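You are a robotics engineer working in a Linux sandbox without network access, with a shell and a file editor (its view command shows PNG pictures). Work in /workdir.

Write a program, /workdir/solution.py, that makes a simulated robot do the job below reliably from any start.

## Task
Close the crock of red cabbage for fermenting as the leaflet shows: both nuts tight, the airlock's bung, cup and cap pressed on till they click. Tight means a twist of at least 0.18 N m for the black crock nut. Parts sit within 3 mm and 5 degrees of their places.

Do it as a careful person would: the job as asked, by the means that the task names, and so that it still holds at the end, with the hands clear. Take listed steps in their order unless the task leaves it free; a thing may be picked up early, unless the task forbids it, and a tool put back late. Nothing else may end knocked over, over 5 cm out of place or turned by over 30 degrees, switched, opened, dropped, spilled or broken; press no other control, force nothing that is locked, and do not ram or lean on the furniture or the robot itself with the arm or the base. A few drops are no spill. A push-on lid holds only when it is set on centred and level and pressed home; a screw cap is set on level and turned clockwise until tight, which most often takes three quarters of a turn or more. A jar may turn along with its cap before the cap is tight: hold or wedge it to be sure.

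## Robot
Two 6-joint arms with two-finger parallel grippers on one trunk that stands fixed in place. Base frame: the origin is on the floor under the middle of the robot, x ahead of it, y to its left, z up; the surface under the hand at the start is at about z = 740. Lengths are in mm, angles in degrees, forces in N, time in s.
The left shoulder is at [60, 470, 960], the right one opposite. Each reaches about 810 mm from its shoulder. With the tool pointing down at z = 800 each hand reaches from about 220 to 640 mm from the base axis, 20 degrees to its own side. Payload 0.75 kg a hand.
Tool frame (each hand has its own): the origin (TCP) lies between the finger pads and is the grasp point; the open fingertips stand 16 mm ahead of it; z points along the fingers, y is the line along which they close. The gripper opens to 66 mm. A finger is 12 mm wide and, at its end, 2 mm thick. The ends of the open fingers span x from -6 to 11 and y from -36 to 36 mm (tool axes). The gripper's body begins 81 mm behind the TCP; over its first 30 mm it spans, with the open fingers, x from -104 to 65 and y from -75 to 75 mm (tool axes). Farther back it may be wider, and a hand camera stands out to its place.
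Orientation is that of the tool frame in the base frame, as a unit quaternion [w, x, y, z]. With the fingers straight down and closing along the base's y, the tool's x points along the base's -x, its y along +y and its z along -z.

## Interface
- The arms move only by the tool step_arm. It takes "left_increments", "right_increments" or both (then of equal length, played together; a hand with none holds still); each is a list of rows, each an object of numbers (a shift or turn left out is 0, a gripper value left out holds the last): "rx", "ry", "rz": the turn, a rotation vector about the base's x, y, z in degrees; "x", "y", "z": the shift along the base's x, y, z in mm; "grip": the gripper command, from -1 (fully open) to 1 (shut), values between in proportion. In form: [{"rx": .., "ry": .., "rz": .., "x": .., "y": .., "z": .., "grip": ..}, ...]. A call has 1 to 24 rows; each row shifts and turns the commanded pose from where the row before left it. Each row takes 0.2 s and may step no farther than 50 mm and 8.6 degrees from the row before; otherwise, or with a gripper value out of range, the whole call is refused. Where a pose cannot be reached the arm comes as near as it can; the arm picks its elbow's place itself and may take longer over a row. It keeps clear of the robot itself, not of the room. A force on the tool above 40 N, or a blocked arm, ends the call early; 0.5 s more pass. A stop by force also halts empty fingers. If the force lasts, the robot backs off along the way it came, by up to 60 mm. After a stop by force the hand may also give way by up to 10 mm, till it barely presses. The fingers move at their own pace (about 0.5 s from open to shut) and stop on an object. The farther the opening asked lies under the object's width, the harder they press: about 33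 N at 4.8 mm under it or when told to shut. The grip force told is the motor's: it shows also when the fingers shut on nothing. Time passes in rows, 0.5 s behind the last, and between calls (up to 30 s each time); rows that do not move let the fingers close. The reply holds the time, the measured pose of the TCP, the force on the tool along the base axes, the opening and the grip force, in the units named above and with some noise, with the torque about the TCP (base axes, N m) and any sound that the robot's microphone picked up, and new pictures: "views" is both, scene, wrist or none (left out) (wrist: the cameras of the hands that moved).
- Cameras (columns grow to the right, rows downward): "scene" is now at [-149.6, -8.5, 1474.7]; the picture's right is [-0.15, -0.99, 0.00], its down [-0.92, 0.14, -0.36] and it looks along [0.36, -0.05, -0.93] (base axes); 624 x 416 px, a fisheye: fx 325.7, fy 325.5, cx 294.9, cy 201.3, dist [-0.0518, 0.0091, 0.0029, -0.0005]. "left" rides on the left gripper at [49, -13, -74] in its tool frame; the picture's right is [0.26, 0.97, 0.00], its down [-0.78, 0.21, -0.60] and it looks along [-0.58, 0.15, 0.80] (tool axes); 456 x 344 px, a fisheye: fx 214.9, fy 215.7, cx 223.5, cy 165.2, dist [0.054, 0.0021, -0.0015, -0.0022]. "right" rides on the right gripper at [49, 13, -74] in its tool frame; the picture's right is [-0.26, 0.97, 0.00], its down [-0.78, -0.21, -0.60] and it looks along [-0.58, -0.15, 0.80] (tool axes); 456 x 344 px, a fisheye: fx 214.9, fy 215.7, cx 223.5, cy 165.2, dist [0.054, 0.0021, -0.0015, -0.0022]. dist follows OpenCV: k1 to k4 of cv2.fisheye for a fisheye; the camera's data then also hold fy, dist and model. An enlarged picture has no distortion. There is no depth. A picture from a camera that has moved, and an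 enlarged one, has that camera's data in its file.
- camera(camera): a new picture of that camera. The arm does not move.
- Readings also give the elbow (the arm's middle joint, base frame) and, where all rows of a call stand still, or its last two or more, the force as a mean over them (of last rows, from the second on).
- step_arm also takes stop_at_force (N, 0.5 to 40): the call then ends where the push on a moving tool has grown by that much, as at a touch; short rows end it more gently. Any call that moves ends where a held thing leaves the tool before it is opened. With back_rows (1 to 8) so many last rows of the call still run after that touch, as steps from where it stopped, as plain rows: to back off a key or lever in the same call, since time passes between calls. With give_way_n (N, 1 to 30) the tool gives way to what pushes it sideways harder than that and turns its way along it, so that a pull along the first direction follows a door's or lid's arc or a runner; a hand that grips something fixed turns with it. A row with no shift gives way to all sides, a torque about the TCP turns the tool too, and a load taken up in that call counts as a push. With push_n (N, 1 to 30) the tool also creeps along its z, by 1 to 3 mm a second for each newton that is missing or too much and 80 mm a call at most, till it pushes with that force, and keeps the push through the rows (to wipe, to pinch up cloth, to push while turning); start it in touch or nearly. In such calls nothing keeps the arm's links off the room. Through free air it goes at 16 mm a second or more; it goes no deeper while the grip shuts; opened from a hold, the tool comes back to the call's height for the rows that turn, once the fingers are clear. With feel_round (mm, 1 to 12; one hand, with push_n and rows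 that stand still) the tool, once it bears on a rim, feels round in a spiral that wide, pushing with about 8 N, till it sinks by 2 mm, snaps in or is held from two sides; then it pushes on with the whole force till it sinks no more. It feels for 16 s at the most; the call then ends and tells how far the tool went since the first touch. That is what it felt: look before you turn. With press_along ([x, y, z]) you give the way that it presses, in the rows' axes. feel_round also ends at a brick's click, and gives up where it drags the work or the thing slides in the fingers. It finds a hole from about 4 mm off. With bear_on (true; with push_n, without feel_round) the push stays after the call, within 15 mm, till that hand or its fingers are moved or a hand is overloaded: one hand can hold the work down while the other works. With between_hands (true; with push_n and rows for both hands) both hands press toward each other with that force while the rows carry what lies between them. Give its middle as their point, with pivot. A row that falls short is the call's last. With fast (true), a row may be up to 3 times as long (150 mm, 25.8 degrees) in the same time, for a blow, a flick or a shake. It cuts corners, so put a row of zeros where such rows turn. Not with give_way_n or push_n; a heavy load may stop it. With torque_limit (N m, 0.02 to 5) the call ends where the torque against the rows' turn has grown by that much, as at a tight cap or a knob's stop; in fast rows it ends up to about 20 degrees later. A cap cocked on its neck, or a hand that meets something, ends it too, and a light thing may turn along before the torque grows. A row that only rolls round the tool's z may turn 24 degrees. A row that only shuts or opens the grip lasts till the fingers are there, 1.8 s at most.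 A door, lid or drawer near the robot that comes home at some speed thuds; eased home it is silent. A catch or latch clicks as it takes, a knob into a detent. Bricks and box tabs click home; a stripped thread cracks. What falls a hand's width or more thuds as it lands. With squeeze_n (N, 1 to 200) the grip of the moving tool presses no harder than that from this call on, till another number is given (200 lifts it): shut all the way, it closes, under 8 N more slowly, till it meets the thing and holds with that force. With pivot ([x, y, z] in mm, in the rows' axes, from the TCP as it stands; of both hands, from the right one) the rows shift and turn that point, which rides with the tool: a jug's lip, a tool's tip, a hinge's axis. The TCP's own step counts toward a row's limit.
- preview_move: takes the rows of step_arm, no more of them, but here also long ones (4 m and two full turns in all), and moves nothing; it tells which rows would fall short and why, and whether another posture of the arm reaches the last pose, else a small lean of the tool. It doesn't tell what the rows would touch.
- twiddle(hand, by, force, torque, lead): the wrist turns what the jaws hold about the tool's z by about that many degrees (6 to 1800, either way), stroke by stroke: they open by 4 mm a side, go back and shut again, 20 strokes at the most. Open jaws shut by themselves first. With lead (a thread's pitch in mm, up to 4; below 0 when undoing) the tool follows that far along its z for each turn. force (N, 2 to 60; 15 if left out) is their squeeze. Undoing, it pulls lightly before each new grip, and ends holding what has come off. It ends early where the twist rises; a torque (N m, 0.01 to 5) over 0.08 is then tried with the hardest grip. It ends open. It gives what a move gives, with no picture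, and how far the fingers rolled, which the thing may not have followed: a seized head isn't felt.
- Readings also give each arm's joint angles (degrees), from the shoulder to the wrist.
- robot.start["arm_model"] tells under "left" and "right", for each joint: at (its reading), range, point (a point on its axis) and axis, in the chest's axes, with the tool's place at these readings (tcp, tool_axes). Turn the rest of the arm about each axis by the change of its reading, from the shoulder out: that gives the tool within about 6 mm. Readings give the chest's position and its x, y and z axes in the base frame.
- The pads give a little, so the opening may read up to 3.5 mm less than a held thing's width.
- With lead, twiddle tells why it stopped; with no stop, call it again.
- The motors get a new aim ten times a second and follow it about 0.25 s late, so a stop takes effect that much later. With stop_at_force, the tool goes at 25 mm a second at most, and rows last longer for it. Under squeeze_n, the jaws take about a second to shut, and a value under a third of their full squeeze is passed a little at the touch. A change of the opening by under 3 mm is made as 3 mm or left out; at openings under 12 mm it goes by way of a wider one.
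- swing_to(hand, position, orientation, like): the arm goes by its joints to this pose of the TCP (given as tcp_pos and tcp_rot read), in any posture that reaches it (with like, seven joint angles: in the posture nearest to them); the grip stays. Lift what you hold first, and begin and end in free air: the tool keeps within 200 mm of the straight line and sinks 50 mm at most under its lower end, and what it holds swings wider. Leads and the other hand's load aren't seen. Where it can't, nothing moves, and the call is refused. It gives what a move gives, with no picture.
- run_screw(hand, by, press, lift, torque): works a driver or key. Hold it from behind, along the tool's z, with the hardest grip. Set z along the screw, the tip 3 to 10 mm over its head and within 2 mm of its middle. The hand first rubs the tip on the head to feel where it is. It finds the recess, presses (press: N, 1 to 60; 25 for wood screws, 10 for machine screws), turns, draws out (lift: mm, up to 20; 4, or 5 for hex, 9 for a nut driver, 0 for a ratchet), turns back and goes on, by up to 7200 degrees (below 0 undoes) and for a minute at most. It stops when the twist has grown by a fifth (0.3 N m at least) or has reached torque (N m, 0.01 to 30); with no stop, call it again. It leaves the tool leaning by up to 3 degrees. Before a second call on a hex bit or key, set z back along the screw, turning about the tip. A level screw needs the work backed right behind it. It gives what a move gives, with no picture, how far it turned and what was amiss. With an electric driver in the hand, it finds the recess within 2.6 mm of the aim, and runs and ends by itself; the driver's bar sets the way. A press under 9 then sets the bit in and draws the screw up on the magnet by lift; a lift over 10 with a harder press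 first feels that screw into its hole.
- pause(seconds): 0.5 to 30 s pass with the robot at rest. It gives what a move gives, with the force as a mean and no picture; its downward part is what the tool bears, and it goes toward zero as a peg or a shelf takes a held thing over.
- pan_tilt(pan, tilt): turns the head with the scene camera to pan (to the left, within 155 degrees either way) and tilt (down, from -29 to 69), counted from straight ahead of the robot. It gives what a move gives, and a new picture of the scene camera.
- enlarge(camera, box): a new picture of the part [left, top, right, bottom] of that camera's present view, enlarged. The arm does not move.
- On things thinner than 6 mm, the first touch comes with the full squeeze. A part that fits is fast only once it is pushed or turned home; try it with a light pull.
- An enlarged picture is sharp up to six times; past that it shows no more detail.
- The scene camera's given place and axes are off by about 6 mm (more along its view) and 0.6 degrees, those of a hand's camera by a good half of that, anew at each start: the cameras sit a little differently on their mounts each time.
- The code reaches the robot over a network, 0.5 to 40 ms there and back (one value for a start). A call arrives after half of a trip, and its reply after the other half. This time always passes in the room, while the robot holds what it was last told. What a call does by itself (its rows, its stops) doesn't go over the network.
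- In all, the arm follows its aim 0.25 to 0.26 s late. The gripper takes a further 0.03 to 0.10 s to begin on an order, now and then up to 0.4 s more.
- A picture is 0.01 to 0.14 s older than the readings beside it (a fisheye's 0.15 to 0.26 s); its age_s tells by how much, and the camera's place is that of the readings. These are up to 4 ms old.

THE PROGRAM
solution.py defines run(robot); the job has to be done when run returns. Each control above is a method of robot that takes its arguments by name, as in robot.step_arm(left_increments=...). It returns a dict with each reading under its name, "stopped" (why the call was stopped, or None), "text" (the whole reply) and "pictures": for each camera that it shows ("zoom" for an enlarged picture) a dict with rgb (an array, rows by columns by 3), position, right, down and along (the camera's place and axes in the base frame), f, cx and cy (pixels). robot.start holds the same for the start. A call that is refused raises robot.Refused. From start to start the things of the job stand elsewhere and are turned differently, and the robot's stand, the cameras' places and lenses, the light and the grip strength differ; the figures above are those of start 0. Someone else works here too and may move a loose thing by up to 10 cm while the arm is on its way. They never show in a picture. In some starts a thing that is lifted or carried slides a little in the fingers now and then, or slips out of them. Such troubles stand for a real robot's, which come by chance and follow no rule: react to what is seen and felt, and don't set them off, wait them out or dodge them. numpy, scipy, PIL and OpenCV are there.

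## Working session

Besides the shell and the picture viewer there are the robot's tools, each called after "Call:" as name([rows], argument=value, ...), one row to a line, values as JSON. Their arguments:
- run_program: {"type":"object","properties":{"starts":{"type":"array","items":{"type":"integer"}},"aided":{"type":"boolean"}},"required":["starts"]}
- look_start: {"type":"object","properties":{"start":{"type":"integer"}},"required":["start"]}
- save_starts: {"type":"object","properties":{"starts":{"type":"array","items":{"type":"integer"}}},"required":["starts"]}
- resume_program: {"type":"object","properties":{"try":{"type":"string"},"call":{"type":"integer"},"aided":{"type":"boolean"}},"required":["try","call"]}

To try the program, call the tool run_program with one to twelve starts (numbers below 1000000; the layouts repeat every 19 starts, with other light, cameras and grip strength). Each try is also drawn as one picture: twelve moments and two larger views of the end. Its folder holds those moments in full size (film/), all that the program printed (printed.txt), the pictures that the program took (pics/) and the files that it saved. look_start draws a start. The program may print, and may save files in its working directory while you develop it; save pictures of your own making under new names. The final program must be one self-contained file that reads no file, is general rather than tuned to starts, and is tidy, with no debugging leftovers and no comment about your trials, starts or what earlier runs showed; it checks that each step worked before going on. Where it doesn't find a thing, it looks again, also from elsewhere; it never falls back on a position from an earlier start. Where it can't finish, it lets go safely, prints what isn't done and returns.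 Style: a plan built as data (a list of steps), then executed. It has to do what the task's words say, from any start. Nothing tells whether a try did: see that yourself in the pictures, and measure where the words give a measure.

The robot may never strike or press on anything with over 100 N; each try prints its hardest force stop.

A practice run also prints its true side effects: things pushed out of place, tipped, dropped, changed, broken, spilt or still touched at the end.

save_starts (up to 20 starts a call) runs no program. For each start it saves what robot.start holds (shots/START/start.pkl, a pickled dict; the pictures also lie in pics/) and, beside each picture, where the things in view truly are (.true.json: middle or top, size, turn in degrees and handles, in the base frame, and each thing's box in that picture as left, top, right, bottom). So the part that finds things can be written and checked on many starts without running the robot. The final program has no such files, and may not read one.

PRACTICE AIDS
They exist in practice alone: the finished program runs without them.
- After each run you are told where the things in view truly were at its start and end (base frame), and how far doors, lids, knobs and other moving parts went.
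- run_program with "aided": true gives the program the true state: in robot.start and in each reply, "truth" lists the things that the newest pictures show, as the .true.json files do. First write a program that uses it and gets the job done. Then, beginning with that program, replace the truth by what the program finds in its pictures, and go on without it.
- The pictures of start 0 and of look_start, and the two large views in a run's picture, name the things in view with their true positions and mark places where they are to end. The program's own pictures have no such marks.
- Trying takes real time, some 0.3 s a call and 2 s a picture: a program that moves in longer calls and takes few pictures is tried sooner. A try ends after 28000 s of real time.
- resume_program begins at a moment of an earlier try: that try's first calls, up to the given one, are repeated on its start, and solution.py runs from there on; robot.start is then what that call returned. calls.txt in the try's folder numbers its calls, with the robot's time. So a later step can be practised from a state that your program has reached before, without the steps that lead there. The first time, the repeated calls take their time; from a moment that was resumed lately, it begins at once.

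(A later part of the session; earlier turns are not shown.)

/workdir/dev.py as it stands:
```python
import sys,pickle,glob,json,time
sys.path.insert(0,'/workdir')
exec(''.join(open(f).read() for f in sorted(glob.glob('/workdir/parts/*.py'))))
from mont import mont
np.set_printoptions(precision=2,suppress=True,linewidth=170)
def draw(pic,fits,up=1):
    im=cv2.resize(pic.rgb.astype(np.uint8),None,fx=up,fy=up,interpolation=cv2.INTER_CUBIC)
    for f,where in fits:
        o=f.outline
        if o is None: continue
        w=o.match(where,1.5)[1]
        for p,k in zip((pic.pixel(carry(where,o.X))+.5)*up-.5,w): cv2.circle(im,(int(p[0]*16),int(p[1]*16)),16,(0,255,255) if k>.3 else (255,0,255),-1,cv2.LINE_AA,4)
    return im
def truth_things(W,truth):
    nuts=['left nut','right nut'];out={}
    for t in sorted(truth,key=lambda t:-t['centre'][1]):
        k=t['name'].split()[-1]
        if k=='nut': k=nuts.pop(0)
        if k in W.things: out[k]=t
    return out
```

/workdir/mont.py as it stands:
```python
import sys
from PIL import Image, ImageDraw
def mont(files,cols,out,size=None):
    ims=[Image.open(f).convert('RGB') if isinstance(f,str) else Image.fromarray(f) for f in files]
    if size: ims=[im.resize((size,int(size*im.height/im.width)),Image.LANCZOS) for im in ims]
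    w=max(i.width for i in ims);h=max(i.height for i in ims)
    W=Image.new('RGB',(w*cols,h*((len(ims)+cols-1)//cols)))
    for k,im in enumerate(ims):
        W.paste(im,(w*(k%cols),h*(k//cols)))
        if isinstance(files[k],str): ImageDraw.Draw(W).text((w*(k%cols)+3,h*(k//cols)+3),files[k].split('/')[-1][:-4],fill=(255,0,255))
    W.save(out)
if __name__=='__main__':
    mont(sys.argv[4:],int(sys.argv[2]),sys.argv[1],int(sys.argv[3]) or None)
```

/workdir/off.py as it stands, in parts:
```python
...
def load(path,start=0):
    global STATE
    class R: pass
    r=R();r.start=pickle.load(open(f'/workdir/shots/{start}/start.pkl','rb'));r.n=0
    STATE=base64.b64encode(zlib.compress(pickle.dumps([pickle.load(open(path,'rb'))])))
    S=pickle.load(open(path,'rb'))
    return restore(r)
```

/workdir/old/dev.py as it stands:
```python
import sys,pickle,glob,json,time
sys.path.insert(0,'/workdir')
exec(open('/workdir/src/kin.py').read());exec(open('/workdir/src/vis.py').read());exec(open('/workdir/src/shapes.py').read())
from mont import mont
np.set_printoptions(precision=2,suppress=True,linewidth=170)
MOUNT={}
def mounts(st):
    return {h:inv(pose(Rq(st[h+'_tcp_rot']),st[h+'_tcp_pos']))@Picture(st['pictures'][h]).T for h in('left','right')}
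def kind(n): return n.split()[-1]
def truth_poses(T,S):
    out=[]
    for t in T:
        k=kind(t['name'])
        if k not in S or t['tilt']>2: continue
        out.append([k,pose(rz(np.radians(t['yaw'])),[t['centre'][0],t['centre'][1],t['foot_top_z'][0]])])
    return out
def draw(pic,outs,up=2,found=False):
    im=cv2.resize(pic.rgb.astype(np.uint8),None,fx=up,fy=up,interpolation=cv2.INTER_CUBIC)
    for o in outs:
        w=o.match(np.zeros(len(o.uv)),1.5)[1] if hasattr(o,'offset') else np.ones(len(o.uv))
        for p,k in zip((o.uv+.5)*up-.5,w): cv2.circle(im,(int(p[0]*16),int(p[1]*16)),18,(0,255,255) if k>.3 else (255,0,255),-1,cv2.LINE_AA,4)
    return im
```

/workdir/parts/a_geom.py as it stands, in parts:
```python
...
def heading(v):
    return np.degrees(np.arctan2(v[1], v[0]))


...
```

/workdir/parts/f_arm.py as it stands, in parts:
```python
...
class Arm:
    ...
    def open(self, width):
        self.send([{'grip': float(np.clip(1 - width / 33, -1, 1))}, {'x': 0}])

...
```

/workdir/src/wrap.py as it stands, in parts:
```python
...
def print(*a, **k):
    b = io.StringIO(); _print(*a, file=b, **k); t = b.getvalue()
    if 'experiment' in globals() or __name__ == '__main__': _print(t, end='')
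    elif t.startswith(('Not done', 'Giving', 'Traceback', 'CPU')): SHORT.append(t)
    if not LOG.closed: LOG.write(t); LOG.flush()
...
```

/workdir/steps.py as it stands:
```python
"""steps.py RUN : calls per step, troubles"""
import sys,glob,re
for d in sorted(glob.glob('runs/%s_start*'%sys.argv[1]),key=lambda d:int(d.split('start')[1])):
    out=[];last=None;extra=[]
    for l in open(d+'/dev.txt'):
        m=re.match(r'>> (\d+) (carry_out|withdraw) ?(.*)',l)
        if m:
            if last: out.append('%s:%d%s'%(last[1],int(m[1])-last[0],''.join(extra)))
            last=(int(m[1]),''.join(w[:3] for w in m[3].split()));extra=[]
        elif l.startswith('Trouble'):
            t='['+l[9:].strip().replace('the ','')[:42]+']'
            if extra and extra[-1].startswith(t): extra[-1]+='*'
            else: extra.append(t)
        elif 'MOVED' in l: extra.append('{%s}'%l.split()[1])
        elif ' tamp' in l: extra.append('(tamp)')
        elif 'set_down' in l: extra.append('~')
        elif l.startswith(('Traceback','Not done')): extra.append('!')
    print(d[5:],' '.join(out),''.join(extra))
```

Call:
run_program(starts=[0,2,4,6,7,9,10,12], aided=true)

```text
start 0: the program ran to its end; ended at 1768 s after 1382 calls; force stops 1, the hardest at 40 N; side effects: none; picture: runs/037_start0/film.png
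truly, at the start (base frame, mm): red cabbage crock middle [521.0, 12.0, 806.0], turned -88.0 degrees; cabbage press middle [389.0, 269.0, 761.0], turned 71.0 degrees; crock weight middle [375.0, 140.0, 752.0], turned 174.0 degrees; crock gasket middle [558.0, 252.0, 744.0], turned -90.0 degrees; crock lid middle [566.0, -229.0, 754.0], turned 4.0 degrees; airlock float middle [303.0, -204.0, 759.0], turned 47.0 degrees; black crock nut middle [372.0, 35.0, 749.0], turned -126.0 degrees; black crock nut middle [336.0, -29.0, 749.0], turned 49.0 degrees; airlock bung middle [400.0, -36.0, 752.0], turned 125.0 degrees; airlock cup middle [317.0, -104.0, 760.0], turned -44.0 degrees; airlock cap middle [342.0, -296.0, 750.0], turned 82.0 degrees; airlock holder middle [360.0, -125.0, 750.0], turned -90.0 degrees; fermenting crock leaflet middle [748.0, 29.0, 943.0], turned -91.0 degrees
truly, at the end (base frame, mm): red cabbage crock middle [521.0, 11.0, 806.0], turned -89.0 degrees; cabbage press middle [521.0, 10.0, 816.0], turned -7.0 degrees; crock weight middle [521.0, 11.0, 812.0], turned 125.0 degrees; crock gasket middle [520.0, 12.0, 844.0], turned -161.0 degrees; crock lid middle [521.0, 12.0, 863.0], turned 91.0 degrees; airlock float middle [520.0, 12.0, 921.0], turned -133.0 degrees; black crock nut middle [518.0, 106.0, 868.0], turned -115.0 degrees; black crock nut middle [523.0, -84.0, 868.0], turned -85.0 degrees; airlock bung middle [520.0, 12.0, 878.0], turned 128.0 degrees; airlock cup middle [520.0, 11.0, 905.0], turned -131.0 degrees; airlock cap middle [519.0, 10.0, 936.0], turned 13.0 degrees
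truly, parts that move: light switch rocker turns from -7 (shut) to 7 (open) degrees: 7 at the start, 7 to 7 on the way, 7 at the end
CPU 136 s

start 2: the program ran to its end; ended at 1114 s after 954 calls; force stops 0; side effects: none; picture: runs/037_start2/film.png
truly, at the start (base frame, mm): red cabbage crock middle [581.0, 195.0, 806.0], turned -94.0 degrees; cabbage press middle [419.0, 440.0, 761.0], turned -87.0 degrees; crock weight middle [396.0, 302.0, 752.0], turned 23.0 degrees; crock gasket middle [607.0, 418.0, 744.0], turned -95.0 degrees; crock lid middle [613.0, -81.0, 754.0], turned 2.0 degrees; airlock float middle [363.0, -59.0, 759.0], turned 89.0 degrees; black crock nut middle [434.0, 134.0, 749.0], turned 21.0 degrees; black crock nut middle [362.0, 173.0, 749.0], turned 169.0 degrees; airlock bung middle [565.0, 43.0, 752.0], turned 179.0 degrees; airlock cup middle [431.0, -35.0, 760.0], turned 4.0 degrees; airlock cap middle [384.0, -130.0, 750.0], turned -118.0 degrees; airlock holder middle [410.0, 25.0, 750.0], turned -90.0 degrees
truly, at the end (base frame, mm): red cabbage crock middle [581.0, 199.0, 806.0], turned -92.0 degrees; cabbage press middle [581.0, 198.0, 816.0], turned -49.0 degrees; crock weight middle [580.0, 198.0, 812.0], turned -38.0 degrees; crock gasket middle [580.0, 199.0, 845.0], turned -68.0 degrees; crock lid middle [582.0, 200.0, 867.0], turned 88.0 degrees; airlock float middle [363.0, -59.0, 759.0], turned 89.0 degrees; black crock nut middle [585.0, 293.0, 867.0], turned 132.0 degrees; black crock nut middle [591.0, 100.0, 749.0], turned 61.0 degrees; airlock bung middle [565.0, 43.0, 752.0], turned 179.0 degrees; airlock cup middle [431.0, -35.0, 760.0], turned 4.0 degrees; airlock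 cap middle [384.0, -130.0, 750.0], turned -118.0 degrees
truly, parts that move: light switch rocker turns from -7 (shut) to 7 (open) degrees: 7 at the start, 7 to 7 on the way, 7 at the end
Giving up: too many tries
Not done: screw on the right nut
Not done: tighten the right nut
Not done: tighten the left nut
Not done: tighten the right nut
Not done: press home the bung
Not done: press home the cup
Not done: lay the float
Not done: press home the cap
CPU 121 s

start 4: the program ran to its end; ended at 409 s after 347 calls; force stops 0; side effects: none; picture: runs/037_start4/film.png
truly, at the start (base frame, mm): red cabbage crock middle [564.0, 79.0, 806.0], turned -92.0 degrees; cabbage press middle [417.0, 330.0, 761.0], turned -94.0 degrees; crock weight middle [410.0, 223.0, 752.0], turned -84.0 degrees; crock gasket middle [573.0, 295.0, 744.0], turned -88.0 degrees; crock lid middle [593.0, -152.0, 754.0], turned -3.0 degrees; airlock float middle [357.0, -134.0, 759.0], turned 122.0 degrees; black crock nut middle [405.0, 4.0, 749.0], turned 174.0 degrees; black crock nut middle [431.0, 94.0, 749.0], turned -82.0 degrees; airlock bung middle [442.0, -217.0, 752.0], turned 79.0 degrees; airlock cup middle [415.0, -88.0, 776.0], turned -80.0 degrees; airlock cap middle [375.0, -214.0, 750.0], turned 30.0 degrees; airlock holder middle [415.0, -88.0, 750.0], turned -80.0 degrees; fermenting crock leaflet middle [779.0, 70.0, 943.0], turned -90.0 degrees
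truly, at the end (base frame, mm): red cabbage crock middle [563.0, 79.0, 806.0], turned -97.0 degrees; cabbage press middle [560.0, 77.0, 816.0], turned -178.0 degrees; crock weight middle [560.0, 78.0, 812.0], turned -128.0 degrees; crock gasket middle [558.0, 96.0, 848.0], turned -53.0 degrees; crock lid middle [593.0, -152.0, 754.0], turned -3.0 degrees; airlock float middle [357.0, -134.0, 759.0], turned 122.0 degrees; black crock nut middle [405.0, 4.0, 749.0], turned 174.0 degrees; black crock nut middle [431.0, 94.0, 749.0], turned -82.0 degrees; airlock bung middle [442.0, -217.0, 752.0], turned 79.0 degrees; airlock cup middle [415.0, -88.0, 776.0], turned -80.0 degrees; airlock cap middle [375.0, -214.0, 750.0], turned 30.0 degrees
Giving up: too many tries
Not done: lay the gasket
Not done: lay the lid
Not done: screw on the left nut
Not done: screw on the right nut
Not done: tighten the right nut
Not done: tighten the left nut
Not done: tighten the right nut
Not done: press home the bung
Not done: press home the cup
Not done: lay the float
Not done: press home the cap
CPU 49 s

start 6: the program ran to its end; ended at 1961 s after 1856 calls; force stops 0; side effects: none; picture: runs/037_start6/film.png
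truly, at the start (base frame, mm): red cabbage crock middle [473.0, 79.0, 806.0], turned -92.0 degrees; cabbage press middle [342.0, 331.0, 761.0], turned -88.0 degrees; crock weight middle [329.0, 195.0, 752.0], turned -45.0 degrees; crock gasket middle [519.0, 290.0, 744.0], turned -95.0 degrees; crock lid middle [497.0, -151.0, 754.0], turned -7.0 degrees; airlock float middle [349.0, -213.0, 759.0], turned -175.0 degrees; black crock nut middle [340.0, 115.0, 749.0], turned -4.0 degrees; black crock nut middle [265.0, -9.0, 749.0], turned 102.0 degrees; airlock bung middle [330.0, 30.0, 752.0], turned -169.0 degrees; airlock cup middle [315.0, -145.0, 776.0], turned -67.0 degrees; airlock cap middle [282.0, -221.0, 750.0], turned 83.0 degrees; airlock holder middle [315.0, -145.0, 750.0], turned -67.0 degrees; fermenting crock leaflet middle [678.0, 77.0, 943.0], turned -89.0 degrees
truly, at the end (base frame, mm): red cabbage crock middle [474.0, 85.0, 806.0], turned -88.0 degrees; cabbage press middle [475.0, 85.0, 816.0], turned -47.0 degrees; crock weight middle [476.0, 85.0, 812.0], turned -55.0 degrees; crock gasket middle [474.0, 86.0, 844.0], turned -82.0 degrees; crock lid middle [475.0, 84.0, 863.0], turned 20.0 degrees; airlock float middle [349.0, -213.0, 759.0], turned -175.0 degrees; black crock nut middle [568.0, 112.0, 868.0], turned 59.0 degrees; black crock nut middle [391.0, 47.0, 868.0], turned -82.0 degrees; airlock bung middle [330.0, 30.0, 752.0], turned -169.0 degrees; airlock cup middle [315.0, -145.0, 776.0], turned -67.0 degrees; airlock cap middle [282.0, -221.0, 750.0], turned 83.0 degrees
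truly, parts that move: light switch rocker turns from -7 (shut) to 7 (open) degrees: 7 at the start, 7 to 7 on the way, 7 at the end
Giving up: too many tries
Not done: tighten the right nut
Not done: tighten the left nut
Not done: tighten the right nut
Not done: press home the bung
Not done: press home the cup
Not done: lay the float
Not done: press home the cap
CPU 135 s

start 7: the program ran to its end; ended at 564 s after 482 calls; force stops 0; side effects: none; picture: runs/037_start7/film.png
truly, at the start (base frame, mm): red cabbage crock middle [525.0, 20.0, 806.0], turned -90.0 degrees; cabbage press middle [376.0, 275.0, 761.0], turned -85.0 degrees; crock weight middle [380.0, 93.0, 752.0], turned -82.0 degrees; crock gasket middle [547.0, 261.0, 744.0], turned 90.0 degrees; crock lid middle [542.0, -216.0, 754.0], turned 1.0 degrees; airlock float middle [408.0, -61.0, 759.0], turned 178.0 degrees; black crock nut middle [293.0, 174.0, 749.0], turned -82.0 degrees; black crock nut middle [403.0, 159.0, 749.0], turned 155.0 degrees; airlock bung middle [374.0, 12.0, 752.0], turned 138.0 degrees; airlock cup middle [383.0, -134.0, 776.0], turned -90.0 degrees; airlock cap middle [342.0, -241.0, 750.0], turned -128.0 degrees; airlock holder middle [383.0, -134.0, 750.0], turned -90.0 degrees; fermenting crock leaflet middle [746.0, 16.0, 943.0], turned -92.0 degrees
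truly, at the end (base frame, mm): red cabbage crock middle [519.0, 13.0, 806.0], turned -90.0 degrees; cabbage press middle [521.0, 14.0, 816.0], turned -146.0 degrees; crock weight middle [521.0, 14.0, 812.0], turned -113.0 degrees; crock gasket middle [531.0, 13.0, 849.0], turned 9.0 degrees; crock lid middle [542.0, -216.0, 754.0], turned 1.0 degrees; airlock float middle [408.0, -61.0, 759.0], turned 178.0 degrees; black crock nut middle [293.0, 174.0, 749.0], turned -82.0 degrees; black crock nut middle [403.0, 159.0, 749.0], turned 155.0 degrees; airlock bung middle [374.0, 12.0, 752.0], turned 138.0 degrees; airlock cup middle [383.0, -134.0, 776.0], turned -90.0 degrees; airlock cap middle [342.0, -241.0, 750.0], turned -128.0 degrees
Giving up: too many tries
Not done: lay the gasket
Not done: lay the lid
Not done: screw on the left nut
Not done: screw on the right nut
Not done: tighten the right nut
Not done: tighten the left nut
Not done: tighten the right nut
Not done: press home the bung
Not done: press home the cup
Not done: lay the float
Not done: press home the cap
CPU 57 s

start 9: the program ran to its end; ended at 626 s after 527 calls; force stops 0; side effects: kraut nut1 on the floor; picture: runs/037_start9/film.png
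truly, at the start (base frame, mm): red cabbage crock middle [469.0, 182.0, 806.0], turned 82.0 degrees; cabbage press middle [326.0, 436.0, 761.0], turned 176.0 degrees; crock weight middle [301.0, 319.0, 752.0], turned 2.0 degrees; crock gasket middle [495.0, 413.0, 744.0], turned -93.0 degrees; crock lid middle [490.0, -68.0, 754.0], turned -5.0 degrees; airlock float middle [280.0, -91.0, 759.0], turned -55.0 degrees; black crock nut middle [276.0, 117.0, 749.0], turned -105.0 degrees; black crock nut middle [303.0, -38.0, 749.0], turned -93.0 degrees; airlock bung middle [337.0, 128.0, 752.0], turned -60.0 degrees; airlock cup middle [298.0, 217.0, 760.0], turned 120.0 degrees; airlock cap middle [318.0, -148.0, 750.0], turned 97.0 degrees; airlock holder middle [310.0, 25.0, 750.0], turned -90.0 degrees; fermenting crock leaflet middle [687.0, 177.0, 943.0], turned -92.0 degrees
truly, at the end (base frame, mm): red cabbage crock middle [469.0, 182.0, 806.0], turned 82.0 degrees; cabbage press middle [468.0, 182.0, 816.0], turned 149.0 degrees; crock weight middle [468.0, 183.0, 812.0], turned -15.0 degrees; crock gasket middle [468.0, 182.0, 844.0], turned -110.0 degrees; crock lid middle [470.0, 182.0, 863.0], turned 82.0 degrees; airlock float middle [280.0, -91.0, 759.0], turned -55.0 degrees; black crock nut middle [276.0, 117.0, 749.0], turned -105.0 degrees; black crock nut middle [175.0, 547.0, 9.0], turned -151.0 degrees; airlock bung middle [337.0, 128.0, 752.0], turned -60.0 degrees; airlock cup middle [298.0, 217.0, 760.0], turned 120.0 degrees; airlock cap middle [318.0, -148.0, 750.0], turned 97.0 degrees
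truly, parts that move: light switch rocker turns from -7 (shut) to 7 (open) degrees: 7 at the start, 7 to 7 on the way, 7 at the end
Giving up: too many tries
Not done: screw on the left nut
Not done: screw on the right nut
Not done: tighten the right nut
Not done: tighten the left nut
Not done: tighten the right nut
Not done: press home the bung
Not done: press home the cup
Not done: lay the float
Not done: press home the cap
CPU 67 s

start 10: the program ran to its end; ended at 2010 s after 1650 calls; force stops 0; side effects: none; picture: runs/037_start10/film.png
truly, at the start (base frame, mm): red cabbage crock middle [525.0, 70.0, 806.0], turned -90.0 degrees; cabbage press middle [401.0, 327.0, 761.0], turned -90.0 degrees; crock weight middle [390.0, 135.0, 752.0], turned 18.0 degrees; crock gasket middle [558.0, 302.0, 744.0], turned -90.0 degrees; crock lid middle [539.0, -171.0, 754.0], turned -3.0 degrees; airlock float middle [339.0, 56.0, 759.0], turned -28.0 degrees; black crock nut middle [397.0, 218.0, 749.0], turned 72.0 degrees; black crock nut middle [324.0, 230.0, 749.0], turned 89.0 degrees; airlock bung middle [358.0, -10.0, 752.0], turned 147.0 degrees; airlock cup middle [301.0, -119.0, 761.0], turned -138.0 degrees; airlock cap middle [359.0, -227.0, 750.0], turned -139.0 degrees; airlock holder middle [349.0, -117.0, 750.0], turned -102.0 degrees; fermenting crock leaflet middle [730.0, 71.0, 943.0], turned -92.0 degrees
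truly, at the end (base frame, mm): red cabbage crock middle [527.0, 65.0, 806.0], turned -91.0 degrees; cabbage press middle [527.0, 65.0, 816.0], turned -161.0 degrees; crock weight middle [526.0, 66.0, 812.0], turned -13.0 degrees; crock gasket middle [527.0, 66.0, 844.0], turned -42.0 degrees; crock lid middle [528.0, 66.0, 863.0], turned 89.0 degrees; airlock float middle [526.0, 66.0, 920.0], turned 31.0 degrees; black crock nut middle [528.0, 160.0, 868.0], turned -94.0 degrees; black crock nut middle [525.0, -30.0, 868.0], turned 57.0 degrees; airlock bung middle [528.0, 66.0, 877.0], turned 147.0 degrees; airlock cup middle [527.0, 67.0, 904.0], turned 88.0 degrees; airlock cap middle [526.0, 67.0, 936.0], turned -171.0 degrees
truly, parts that move: light switch rocker turns from -7 (shut) to 7 (open) degrees: 7 at the start, 7 to 7 on the way, 7 at the end
CPU 187 s

start 12: the program ran to its end; ended at 2504 s after 2057 calls; force stops 0; side effects: none; picture: runs/037_start12/film.png
truly, at the start (base frame, mm): red cabbage crock middle [575.0, -30.0, 806.0], turned -90.0 degrees; cabbage press middle [429.0, 231.0, 761.0], turned -47.0 degrees; crock weight middle [406.0, 80.0, 752.0], turned -99.0 degrees; crock gasket middle [608.0, 202.0, 744.0], turned -90.0 degrees; crock lid middle [598.0, -247.0, 754.0], turned -9.0 degrees; airlock float middle [428.0, -75.0, 759.0], turned 51.0 degrees; black crock nut middle [497.0, 106.0, 749.0], turned -3.0 degrees; black crock nut middle [429.0, 5.0, 749.0], turned 139.0 degrees; airlock bung middle [372.0, -98.0, 752.0], turned -177.0 degrees; airlock cup middle [404.0, -162.0, 776.0], turned -85.0 degrees; airlock cap middle [431.0, -320.0, 750.0], turned 27.0 degrees; airlock holder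 middle [404.0, -162.0, 750.0], turned -85.0 degrees
truly, at the end (base frame, mm): red cabbage crock middle [578.0, -43.0, 806.0], turned -81.0 degrees; cabbage press middle [578.0, -44.0, 816.0], turned -59.0 degrees; crock weight middle [579.0, -45.0, 812.0], turned -55.0 degrees; crock gasket middle [578.0, -44.0, 844.0], turned -44.0 degrees; crock lid middle [580.0, -43.0, 863.0], turned -81.0 degrees; airlock float middle [579.0, -43.0, 920.0], turned 110.0 degrees; black crock nut middle [563.0, 51.0, 868.0], turned 45.0 degrees; black crock nut middle [594.0, -137.0, 868.0], turned 75.0 degrees; airlock bung middle [579.0, -43.0, 877.0], turned -119.0 degrees; airlock cup middle [579.0, -44.0, 904.0], turned -155.0 degrees; airlock cap middle [579.0, -44.0, 936.0], turned -34.0 degrees
truly, parts that move: light switch rocker turns from -7 (shut) to 7 (open) degrees: 7 at the start, 7 to 7 on the way, 7 at the end
CPU 245 s
```

```bash
cd /workdir; python3 steps.py 037
```

```text
037_start0 pre:81 wei:65 gas:53 lid:87[crock is not where it was] lefnut:255 rignut:282 rignut:57 lefnut:92 rignut:21 bun:81 cup:79 flo:77 cap:80 
037_start2 pre:83 wei:68 gas:67 lid:114~ lefnut:252 rignut:302[crock is not where it was]*~[right nut does not go into its place][right nut does not sit in its place][no grasp reaches right nut]** !!!!!!!!
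037_start4 pre:71 wei:72 gas:131{crock}{press}{weight}[gasket does not sit in its place][gasket is not between fingers]{crock}{press}{weight}{crock}[left arm was stopped: stopped in row 8 (le]{crock}{press}{weight}{crock}{press}{weight}[left arm was stopped: stopped in row 10 (l][gasket is not found]** !!!!!!!!!!!
037_start6 pre:88 wei:81[weight is not where it was] gas:65{crock}{press}{weight} lid:84[crock is not where it was] lefnut:156{lid}{lid}[crock is not where it was]{lid} rignut:100{lid}{lid} rignut:1208[right nut does not get tight]****** !!!!!!!
037_start7 pre:132 wei:66 gas:188{crock}{press}{weight}[gasket does not sit in its place][gasket is not between fingers]***{crock}{press}{weight}[left arm was stopped: stopped in row 8 (le]{crock}{press}{weight}[left arm was stopped: stopped in row 8 (le] {crock}{press}{weight}~!!!!!!!!!!!
037_start9 pre:80 wei:68 gas:59 lid:95[crock is not where it was] lefnut:152[left nut is not where it was]****** !!!!!!!!!
037_start10 pre:83 wei:77 gas:58 lid:80 lefnut:215 rignut:478 rignut:54 lefnut:116 rignut:24 bun:75 cup:121~ flo:82 cap:111~ 
037_start12 pre:168{weight}~{weight}{weight}{weight}{weight}{weight}{weight}{weight}{weight}~ wei:74 gas:202[left arm was stopped: stopped in row 9 (le]{crock}{press}{weight}[gasket does not sit in its place]{crock}{press}{weight}{crock}{press}{weight}{crock}{press}{weight}[right arm was stopped: stopped in row 5 (r]{crock}{press}{weight}[right arm was stopped: stopped in row 6 (r]~ lid:258[crock is not where it was]*~ lefnut:433 rignut:345 rignut:54 lefnut:74 rignut:25 bun:101(tamp) cup:82 flo:70 cap:96{float}(tamp){float} 
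```

```bash
cd /workdir && sec() { awk "/carry_out $2/{f=1} /carry_out $3/{f=0} f" runs/037_start$1/dev.txt | cut -c1-230; }; sec 4 gasket lid | head -48; echo; sec 7 gasket lid | head -46
```

```text
>> 211 carry_out gasket
>> 211 survey 
   v0215 scene lea:0.84(8.3,0.1) cro:0.58(1.5,1.1) lid:0.78(1.6,0.0) gas:0.75(0.9,0.0) cap:0.83(1.9,0.0) bun:0.64(0.4,0.1) lef:0.85(0.6,0.1) rig:0.84(0.8,0.1) flo:0.67(0.2,0.1) cup:0.78(0.3,0.1) hol:0.64(0.7,0.4)
   vs truth: crock [-1, 8, 0] t0/0; press [0, 8, 0] t0/0; weight [0, 9, 0] t0/0; gasket [-2, 9, 0] t0/0; lid [1, 7, 0] t0/0; float [1, 5, 0] t0/0; nut [0, 6, 0] t0/0; nut [-1, 7, 0] t0/0; bung [2, 7, 0] t0/0; cup [2, 6, 1] t3/0; c
>> 215 pick left gasket
   v0220 left gas:0.77(1.3,0.4)
   v0223 left gas:0.71(0.5,0.1)
   v0229 left gas:0.69(0.1,0.1)
gripped gasket 8.6 33.5
   v0236 left gas:0.68(0.9,0.3)
   vs truth: gasket [-2, 9, 0] t1/0 @[572.0, 297.0, 785.0] [780.0, 790.0]
>> 239 check left gasket
offset [-0.58 -0.21 49.68  0.08 -0.32 -1.63]
   v0240 scene gas:0.87(1.2,0.4) cro:0.72(1.3,0.4)
   v0241 left gas:0.72(0.3,0.2)
   v0242 left cro:0.67(1.4,1.4)
   vs truth: crock [0, 8, 0] t0/0 @[564.0, 79.0, 806.0] [740.0, 873.0]; gasket [0, 8, 1] t0/1 @[563.0, 79.0, 894.0] [889.0, 900.0]
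>> 243 check left gasket
offset [-0.55 -1.51 26.1  -0.21 -0.16  0.04]
   v0244 scene gas:0.86(0.8,0.2) cro:0.75(0.2,0.1)
   v0245 left gas:0.70(0.2,0.1)
   v0246 left cro:0.65(0.7,0.2)
   vs truth: crock [-1, 8, 0] t0/0 @[564.0, 79.0, 806.0] [740.0, 873.0]; gasket [0, 9, 0] t0/0 @[563.0, 77.0, 871.0] [866.0, 876.0]
>> 251 check left gasket
offset [-0.71 -0.08 12.8   0.09 -0.04 -0.02]
   v0252 scene gas:0.87(0.1,0.1) cro:0.68(0.5,0.1)
   v0253 left gas:0.69(0.3,0.1)
   v0254 left cro:0.63(1.2,0.1)
   vs truth: crock [-1, 8, 0] t0/0 @[564.0, 79.0, 806.0] [740.0, 873.0]; gasket [0, 8, 1] t0/0 @[563.0, 79.0, 857.0] [852.0, 862.0]
>> 261 check left gasket
offset [-0.1  -0.64  5.17 -0.09 -0.32 -0.19]
   v0262 scene gas:0.90(0.6,0.1) cro:0.64(0.4,0.1)
   v0263 left gas:0.64(0.3,0.2)
   v0264 left cro:0.61(0.9,0.1)
   vs truth: crock [0, 8, 0] t0/0 @[564.0, 79.0, 806.0] [740.0, 873.0]; gasket [0, 9, 1] t0/1 @[563.0, 78.0, 849.0] [844.0, 855.0]
>> 264 leave left gasket
   MOVED crock [564.0, 79.0, 806.0] -> [568.0, 70.0, 806.0] between 264 and 265
   MOVED press [564.0, 79.0, 816.0] -> [568.0, 71.0, 816.0] between 264 and 265
   MOVED weight [564.0, 80.0, 812.0] -> [568.0, 72.0, 812.0] between 264 and 265
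   v0267 left gas:0.40
laid gasket [  6.46  -0.55 104.46   0.08  -0.34 -29.45] [np.float64(0.4033731831411241), np.float64(0.4115499324886964)]
   v0269 left gas:0.41
   v0273 scene gas:0.69(14.8,0.9)
   vs truth: crock [-3, 9, 0] t0/0 @[568.0, 70.0, 806.0] [740.0, 873.0]; gasket [1, 9, -1] t0/0 @[567.0, 71.0, 844.0] [840.0, 849.0]
Trouble: the gasket does not sit in its place
>> 273 recover 
>> 275 survey 
   v0276 scene lea:0.84(7.6,0.1) cro:0.45(1.6,1.6) lid:0.78(1.6,0.0) gas:0.74(0.6,0.1) cap:0.84(1.9,0.0) bun:0.68(1.1,0.0) lef:0.85(0.5,0.1) rig:0.84(0.9,0.1) flo:0.70(0.8,0.1) cup:0.79(0.3,0.1) hol:0.63(0.9,0.4)

>> 265 carry_out gasket
>> 265 survey 
   v0269 scene lea:0.82(6.6,0.1) cro:0.72(2.1,0.1) lid:0.75(1.6,0.0) gas:0.73(1.0,0.0) cap:0.85(1.5,0.0) bun:0.51(2.9,0.1) lef:0.87(1.3,0.1) rig:0.88(1.3,0.1) flo:0.73(1.9,0.1) cup:0.71(0.3,0.1) hol:0.67(0.6,0.0)
   vs truth: crock [-4, 3, 0] t0/0; press [-4, 3, 0] t0/0; weight [-5, 3, 0] t0/0; gasket [-4, 4, 0] t0/0; lid [-3, 3, 0] t0/0; float [-4, 3, 0] t0/0; nut [-5, 3, 0] t0/0; nut [-5, 3, 0] t0/0; bung [-4, 3, 0] t0/0; cup [-3, 2, 0] 
>> 269 pick left gasket
   v0275 left gas:0.78(2.9,0.7)
   v0278 left gas:0.80(0.8,0.1)
   v0286 left gas:0.78(1.3,0.1)
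gripped gasket 9.5 33.6
   v0294 left gas:0.84(0.8,0.3)
   vs truth: gasket [-4, 3, 0] t0/0 @[547.0, 260.0, 787.0] [782.0, 792.0]
>> 297 check left gasket
offset [-3.24  1.09 45.65  0.37  0.88  0.26]
   v0298 scene gas:0.87(1.2,0.2) cro:0.76(1.0,0.1)
   v0299 left gas:0.77(0.7,0.4)
   v0300 left cro:0.64(1.4,0.4)
   vs truth: crock [-4, 3, 0] t0/0 @[525.0, 20.0, 806.0] [740.0, 873.0]; gasket [-4, 3, 1] t1/1 @[522.0, 21.0, 890.0] [884.0, 896.0]
>> 301 check left gasket
offset [-0.04  0.96 20.8   0.74  0.26  0.15]
   v0302 scene gas:0.87(0.9,0.1) cro:0.76(0.4,0.1)
   v0303 left gas:0.77(0.3,0.1)
   v0304 left cro:0.58(0.6,0.2)
   vs truth: crock [-4, 3, 0] t0/0 @[525.0, 20.0, 806.0] [740.0, 873.0]; gasket [-4, 3, 1] t1/1 @[525.0, 21.0, 865.0] [860.0, 870.0]
>> 307 check left gasket
offset [-0.26  0.35 13.22  0.19  0.3  -0.1 ]
   v0308 scene gas:0.83(0.5,0.0) cro:0.71(0.4,0.0)
   v0309 left gas:0.78(0.2,0.1)
   v0310 left cro:0.52(0.3,0.1)
   vs truth: crock [-4, 3, 0] t0/0 @[525.0, 20.0, 806.0] [740.0, 873.0]; gasket [-4, 3, 1] t0/0 @[525.0, 20.0, 857.0] [852.0, 862.0]
>> 314 check left gasket
offset [1.   1.   3.89 0.16 0.14 0.4 ]
   v0315 scene gas:0.83(0.5,0.1) cro:0.70(0.5,0.1)
   v0316 left gas:0.70(0.1,0.1)
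   v0317 left cro:0.54(0.7,0.2)
   vs truth: crock [-4, 3, 0] t0/0 @[525.0, 20.0, 806.0] [740.0, 873.0]; gasket [-4, 3, 1] t0/0 @[526.0, 21.0, 848.0] [844.0, 853.0]
>> 317 leave left gasket
   MOVED crock [525.0, 20.0, 806.0] -> [527.0, 14.0, 806.0] between 317 and 318
   MOVED press [525.0, 20.0, 816.0] -> [528.0, 14.0, 816.0] between 317 and 318
   MOVED weight [525.0, 20.0, 812.0] -> [527.0, 15.0, 812.0] between 317 and 318
   v0320 left gas:0.54(10.6,0.4)
laid gasket [   3.     -3.51  102.34    0.72    0.29 -169.47] [np.float64(0.5375781465113105), np.float64(0.6300479227199912)]
   v0322 left gas:0.63(0.7,0.2)
   vs truth: crock [-6, 2, 0] t0/0 @[527.0, 14.0, 806.0] [740.0, 873.0]; gasket [-4, 4, 3] t1/0 @[528.0, 15.0, 844.0] [840.0, 849.0]
Trouble: the gasket does not sit in its place
>> 322 recover 
>> 325 survey 
```

```bash
cd /workdir && cat > sec.sh <<'EOF'
#!/bin/bash
# sec.sh RUN START from to
awk "/carry_out $4/&&f{exit} /carry_out $3/{f=1} f" runs/$1_start$2/dev.txt | sed 's/np.float64//g; s/\([0-9]\.[0-9][0-9]\)[0-9]*/\1/g' | cut -c1-${W:-200}
EOF
chmod +x sec.sh; ./sec.sh 037 6 lid left | head -70
```

```text
>> 300 carry_out lid
>> 300 survey 
   v0304 scene lea:0.84(6.7,0.1) cro:0.61(1.4,1.0) lid:0.80(1.9,0.0) cap:0.86(1.3,0.0) bun:0.48(2.3,0.0) lef:0.88(0.8,0.0) rig:0.88(0.3,0.0) flo:0.75(1.6,0.1) cup:0.81(0.8,0.1) hol:0.00
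   v0305 scene hol:0.84(3.7,0.0)
   vs truth: crock [-2, 4, 0] t0/0; press [-2, 3, 0] t0/0; weight [-2, 4, 0] t0/0; gasket [-1, 6, 1] t0/0; lid [0, 5, 0] t0/0; float [1, 3, 0] t0/0; nut [-2, 4, 0] t0/0; nut [-2, 3, 0] t0/0; bung [-2,
>> 305 pick right lid
   v0311 right lid:0.94(1.5,0.5)
   v0314 right lid:0.92(0.1,0.1)
   v0319 right lid:0.89(0.9,0.1)
gripped lid 44.0 29.1
   v0326 right lid:0.87(4.3,0.4)
   vs truth: lid [-1, 4, 1] t1/1 @[497.0, -149.0, 790.0] [775.0, 806.0]
>> 330 check right lid
offset [-1.85 -0.15 64.12  0.15  0.17 -0.18]
   v0331 scene lid:0.66(1.5,0.5) cro:0.33
   v0332 right lid:0.70(0.2,0.1)
   v0333 right cro:0.00
   vs truth: crock [-3, 4, 0] t0/0 @[474.0, 85.0, 806.0] [740.0, 873.0]; lid [-4, 4, 1] t0/0 @[473.0, 84.0, 926.0] [912.0, 941.0]
Trouble: the crock is not where it was
>> 333 recover 
>> 335 survey 
   v0339 scene lea:0.84(6.6,0.1) cro:0.61(0.4,0.0) cap:0.85(1.3,0.0) bun:0.59(2.7,0.0) lef:0.88(0.7,0.0) rig:0.89(0.6,0.0) flo:0.72(1.6,0.1) cup:0.82(0.6,0.1) hol:0.00
   v0340 scene hol:0.85(3.6,0.0)
   vs truth: crock [-3, 4, 0] t0/0; press [-3, 3, 0] t0/0; weight [-3, 4, 0] t0/0; gasket [-2, 5, 1] t0/0; lid [2, 2, 2] t25/25; float [0, 2, 0] t0/0; nut [-3, 3, 0] t0/0; nut [-3, 3, 0] t0/0; bung [-
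>> 343 check right lid
offset [-2.28 -3.2  56.5   0.04  0.3   0.12]
   v0344 scene lid:0.60(1.7,0.4) cro:0.35
   v0345 right lid:0.71(6.5,0.6)
   v0346 right cro:0.00
   vs truth: crock [-3, 3, 0] t0/0 @[474.0, 85.0, 806.0] [740.0, 873.0]; lid [-3, 4, 2] t0/0 @[472.0, 81.0, 918.0] [904.0, 933.0]
>> 347 check right lid
offset [-0.43  0.12 43.69  0.4   0.14  0.03]
   v0348 scene lid:0.54(0.3,0.1) cro:0.36
   v0349 right lid:0.73(0.2,0.1)
   v0350 right cro:0.00
   vs truth: crock [-3, 3, 0] t0/0 @[474.0, 85.0, 806.0] [740.0, 873.0]; lid [-4, 4, 1] t0/0 @[474.0, 84.0, 906.0] [891.0, 921.0]
>> 355 check right lid
offset [-1.3   0.32 30.3  -0.17  0.05  0.1 ]
   v0356 scene lid:0.49(0.8,0.1) cro:0.40
   v0357 right lid:0.73(0.1,0.0)
   v0358 right cro:0.00
   vs truth: crock [-3, 3, 0] t0/0 @[474.0, 85.0, 806.0] [740.0, 873.0]; lid [-3, 4, 2] t0/0 @[473.0, 85.0, 892.0] [878.0, 906.0]
>> 376 check right lid
offset [-1.41  1.69  0.79  0.15 -0.21  0.3 ]
   v0377 scene lid:0.73(2.1,0.4) cro:0.37
   v0378 right lid:0.71(0.3,0.3)
   v0379 right cro:0.37
   vs truth: crock [-3, 3, 0] t0/0 @[474.0, 85.0, 806.0] [740.0, 873.0]; lid [-4, 4, 1] t0/0 @[473.0, 86.0, 863.0] [849.0, 877.0]
>> 379 leave right lid
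   v0382 right lid:0.81(1.1,0.2)
laid lid [ -0.43   2.04 109.4   -0.15   0.14   0.19] [(0.81), (0.82)]
   v0384 right lid:0.83(0.5,0.1)
   vs truth: crock [-4, 3, 0] t0/0 @[474.0, 85.0, 806.0] [740.0, 873.0]; lid [-4, 4, 0] t0/0 @[473.0, 86.0, 863.0] [849.0, 877.0]
```

```bash
cd /workdir && ./sec.sh 037 6 press weight | head -8; head -30 runs/037_start6/dev.txt | cut -c1-250; d=runs/037_start6; python3 mont.py tmp/m.png 4 400 $d/v0304* $d/v0331* $d/v0333* $d/v0339* $d/v0356* $d/v0377* $d/v0379* $d/v0384*
```

```text
>> 66 carry_out press
>> 66 survey 
   v0067 scene lea:0.85(7.7,0.2) cro:0.77(1.8,0.0) lid:0.78(2.2,0.0) pre:0.87(1.4,0.0) gas:0.74(1.2,0.0) wei:0.83(0.8,0.0) cap:0.81(1.4,0.0) bun:0.56(2.9,0.1) lef:0.87(1.1,0.1) rig:0.88(1.0,0.1) flo:0
   v0068 scene hol:0.84(4.8,0.0)
   vs truth: crock [0, 5, 0] t0/0; press [-2, 6, 0] t0/0; weight [-1, 5, 0] t0/0; gasket [0, 7, 0] t0/0; lid [0, 5, 0] t0/0; float [1, 3, 0] t0/0; nut [-1, 4, 0] t0/0; nut [-1, 4, 0] t0/0; bung [-1, 4
>> 68 pick left press
   v0072 left pre:0.94(2.8,0.2)
   v0075 left pre:0.93(0.4,0.1)
>> 6 survey 
   vs truth: crock [2, 6, 0] t0/0; press [2, 8, 0] t0/0; weight [1, 6, 0] t0/0; gasket [2, 8, 0] t0/0; lid [1, 5, 0] t0/0; float [3, 5, 0] t0/0; nut [2, 5, 0] t0/0; nut [2, 5, 0] t0/0; bung [2, 5, 0] t0/0; cup [4, 4, -3] t0/0; cap [3, 5, 1] t0/0
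>> 30 calibrate left
   v0033 left cro:0.32 lid:0.20 gas:0.93(26.6,3.6) pre:0.89(4.7,1.0) hol:0.00 cup:0.00 wei:0.88(1.6,0.1) cap:0.00 flo:0.00 bun:0.77(4.7,0.8) lef:0.82(0.5,0.1) rig:0.84(1.8,0.2)
   v0036 left cro:0.69(3.7,0.7) lid:0.59(2.6,0.3) gas:0.68(1.6,0.2) pre:0.00 hol:0.00 cup:0.53(2.4,0.1) wei:0.73(2.6,0.2) cap:0.00 flo:0.48(0.9,0.0) bun:0.78(0.6,0.1) lef:0.85(0.1,0.0) rig:0.83(0.3,0.1)
   v0040 left cro:0.61(0.9,0.2) lid:0.62(0.9,0.1) gas:0.81(0.5,0.1) pre:0.84(0.6,0.1) hol:0.70(0.9,0.1) cup:0.60(2.9,0.1) wei:0.83(0.6,0.1) cap:0.72(0.6,0.0) flo:0.66(0.4,0.1) bun:0.58(0.9,0.0) lef:0.88(0.2,0.0) rig:0.86(0.3,0.0)
   v0043 left cro:0.77(2.5,0.3) lid:0.39 gas:0.88(1.6,0.2) pre:0.88(1.5,0.2) hol:0.00 cup:0.00 wei:0.85(0.7,0.2) cap:0.00 flo:0.00 bun:0.76(1.4,0.1) lef:0.85(0.3,0.1) rig:0.86(0.9,0.1)
>> 49 calibrate right
   v0053 right cro:0.31 lid:0.77(15.9,4.6) gas:0.53(1.7,0.2) pre:0.00 hol:0.00 cup:0.75(3.2,0.2) wei:0.82(2.3,0.2) cap:0.60(1.5,0.1) flo:0.71(0.3,0.1) bun:0.58(1.6,0.1) lef:0.80(1.0,0.1) rig:0.78(0.3,0.1)
   v0056 right cro:0.75(1.5,0.2) lid:0.51(1.0,0.2) gas:0.71(0.9,0.1) pre:0.80(0.7,0.1) hol:0.00 cup:0.00 wei:0.87(0.2,0.0) cap:0.00 flo:0.00 bun:0.51(2.0,0.2) lef:0.88(0.4,0.1) rig:0.70(0.5,0.1)
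   v0060 right cro:0.59(1.3,0.2) lid:0.70(0.4,0.1) gas:0.00 pre:0.81(2.0,0.2) hol:0.60(0.7,0.1) cup:0.73(0.4,0.1) wei:0.85(0.2,0.0) cap:0.88(0.3,0.0) flo:0.70(0.3,0.1) bun:0.57(1.0,0.1) lef:0.88(0.1,0.0) rig:0.72(0.2,0.1)
   v0063 right cro:0.68(1.6,0.2) lid:0.87(0.6,0.1) gas:0.00 pre:0.00 hol:0.00 cup:0.82(0.6,0.1) wei:0.00 cap:0.87(0.5,0.1) flo:0.59(0.6,0.1) bun:0.61(1.6,0.1) lef:0.00 rig:0.86(0.5,0.0)
>> 66 carry_out press
>> 66 survey 
   v0067 scene lea:0.85(7.7,0.2) cro:0.77(1.8,0.0) lid:0.78(2.2,0.0) pre:0.87(1.4,0.0) gas:0.74(1.2,0.0) wei:0.83(0.8,0.0) cap:0.81(1.4,0.0) bun:0.56(2.9,0.1) lef:0.87(1.1,0.1) rig:0.88(1.0,0.1) flo:0.72(2.0,0.1) cup:0.81(0.4,0.0) hol:0.00
   v0068 scene hol:0.84(4.8,0.0)
   vs truth: crock [0, 5, 0] t0/0; press [-2, 6, 0] t0/0; weight [-1, 5, 0] t0/0; gasket [0, 7, 0] t0/0; lid [0, 5, 0] t0/0; float [1, 3, 0] t0/0; nut [-1, 4, 0] t0/0; nut [-1, 4, 0] t0/0; bung [-1, 4, 0] t0/0; cup [1, 3, 0] t0/0; cap [1, 3, 1] t0/0
>> 68 pick left press
   v0072 left pre:0.94(2.8,0.2)
   v0075 left pre:0.93(0.4,0.1)
   v0081 left pre:0.92(0.8,0.2)
gripped press 16.7 29.3
   v0085 left pre:0.92(0.5,0.1)
   vs truth: press [-2, 6, 1] t0/1 @[340.0, 331.0, 803.0] [782.0, 825.0]
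>> 89 check left press
offset [-1.29 -1.54 82.88  0.55  1.13 -0.18]
   v0090 scene pre:0.88(2.3,0.4) cro:0.74(1.1,0.1)
   v0091 left pre:0.75(0.1,0.0)
   v0092 left cro:0.68(0.5,0.2)
   vs truth: crock [-1, 6, 0] t0/0 @[473.0, 79.0, 806.0] [740.0, 873.0]; press [-1, 6, 1] t1/1 @[472.0, 77.0, 898.0] [876.0, 920.0]
```

View /workdir/tmp/m.png

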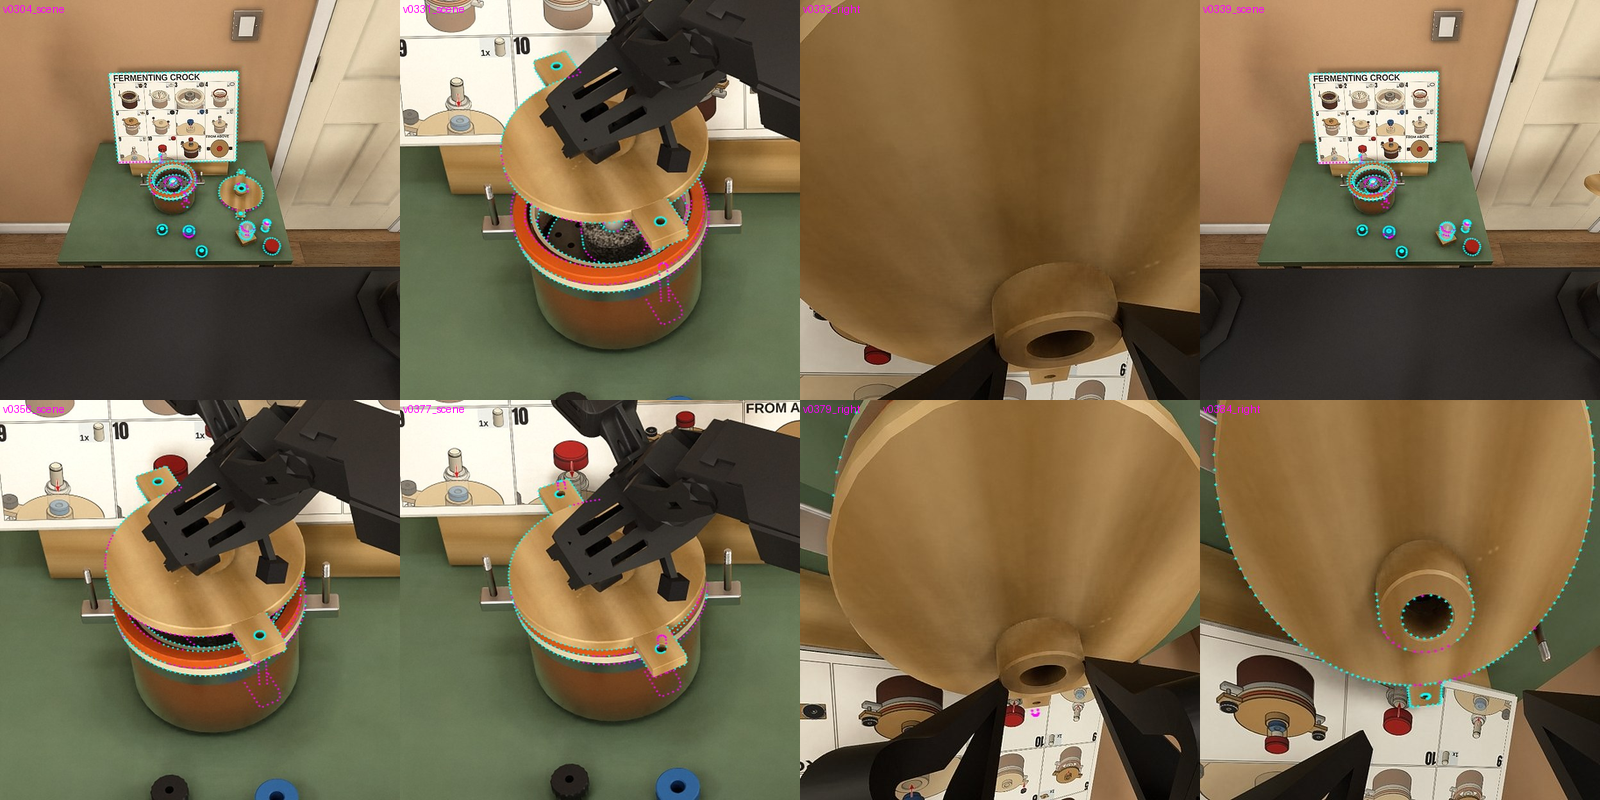

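```bash
cd /workdir && ls runs/037_start6/pics | head -20; ls runs/037_start6/pics | wc -l; ./py - <<'EOF'
from dev import *
for d in sorted(glob.glob('runs/037_*')):
    F=pickle.load(open(d+'/fits.pkl','rb'));L=pickle.load(open(d+'/log.pkl','rb'))
    tr={n:t for n,_,_,r in L for t in r.get('truth') or [] if 'cabbage crock' in t['name']}
    out=[];last=None
    for f in F:
        if f['name']!='crock':continue
        n=max(k for k in tr if k<=f['n']);e=(heading(f['snap']['things']['crock'][0][:2,0])-tr[n]['yaw']+90)%180-90
        if last is None or abs(e-last)>2.5: out.append('%d:%.0f'%(f['n'],e));last=e
    print(d,' '.join(out[:30]))
EOF
```

```text
000_left.json
000_left.png
000_right.json
000_right.png
000_scene.json
000_scene.png
008_scene.json
008_scene.png
009_zoom.json
009_zoom.png
010_zoom.json
010_zoom.png
011_zoom.json
011_zoom.png
012_zoom.json
012_zoom.png
013_zoom.json
013_zoom.png
014_zoom.json
014_zoom.png
512
runs/037_start0 32:-0
runs/037_start10 35:-0
runs/037_start12 35:-0 460:-3 486:-0
runs/037_start2 31:-0 555:3
runs/037_start4 34:-19
runs/037_start6 33:-61 304:-64 574:-67 1337:-70 1855:-73
runs/037_start7 33:0
runs/037_start9 33:0 372:8
```

```bash
cd /workdir && sed -n 1,14p runs/037_start6/calls.txt | cut -c1-150; cat runs/037_start6/pics/011_zoom.json; du -sh runs; df -h . | tail -1; d=runs/037_start; python3 mont.py tmp/m.png 4 400 $(for s in 0 2 4 6 7 9 10 12; do n=$(grep -n enlarge ${d}$s/calls.txt | sed -n 3p | cut -d: -f2 | awk '{printf "%03d",$1+1}'); echo ${d}$s/pics/${n}_zoom.png; done)
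```

```text
1 0.8 s swing_to
2 5.8 s step_arm
3 6.6 s swing_to
4 11.9 s step_arm
5 12.7 s step_arm
6 13.9 s pan_tilt
7 14.0 s enlarge
8 14.1 s enlarge
9 14.8 s enlarge
10 15.8 s enlarge
11 16.8 s enlarge
12 17.0 s enlarge
13 17.3 s enlarge
14 18.2 s enlarge
{"position": [-124.3, -0.1, 1500.4], "right": [-0.0012, -1.0, 0.0], "down": [-0.744, 0.0009, -0.6682], "along": [0.6682, -0.0008, -0.744], "f": 1713.7, "cx": 463.8, "cy": 285.4, "age_s": 0.209}3.5G	runs
/dev/vda        252G  5.0G   77G   7% /
```

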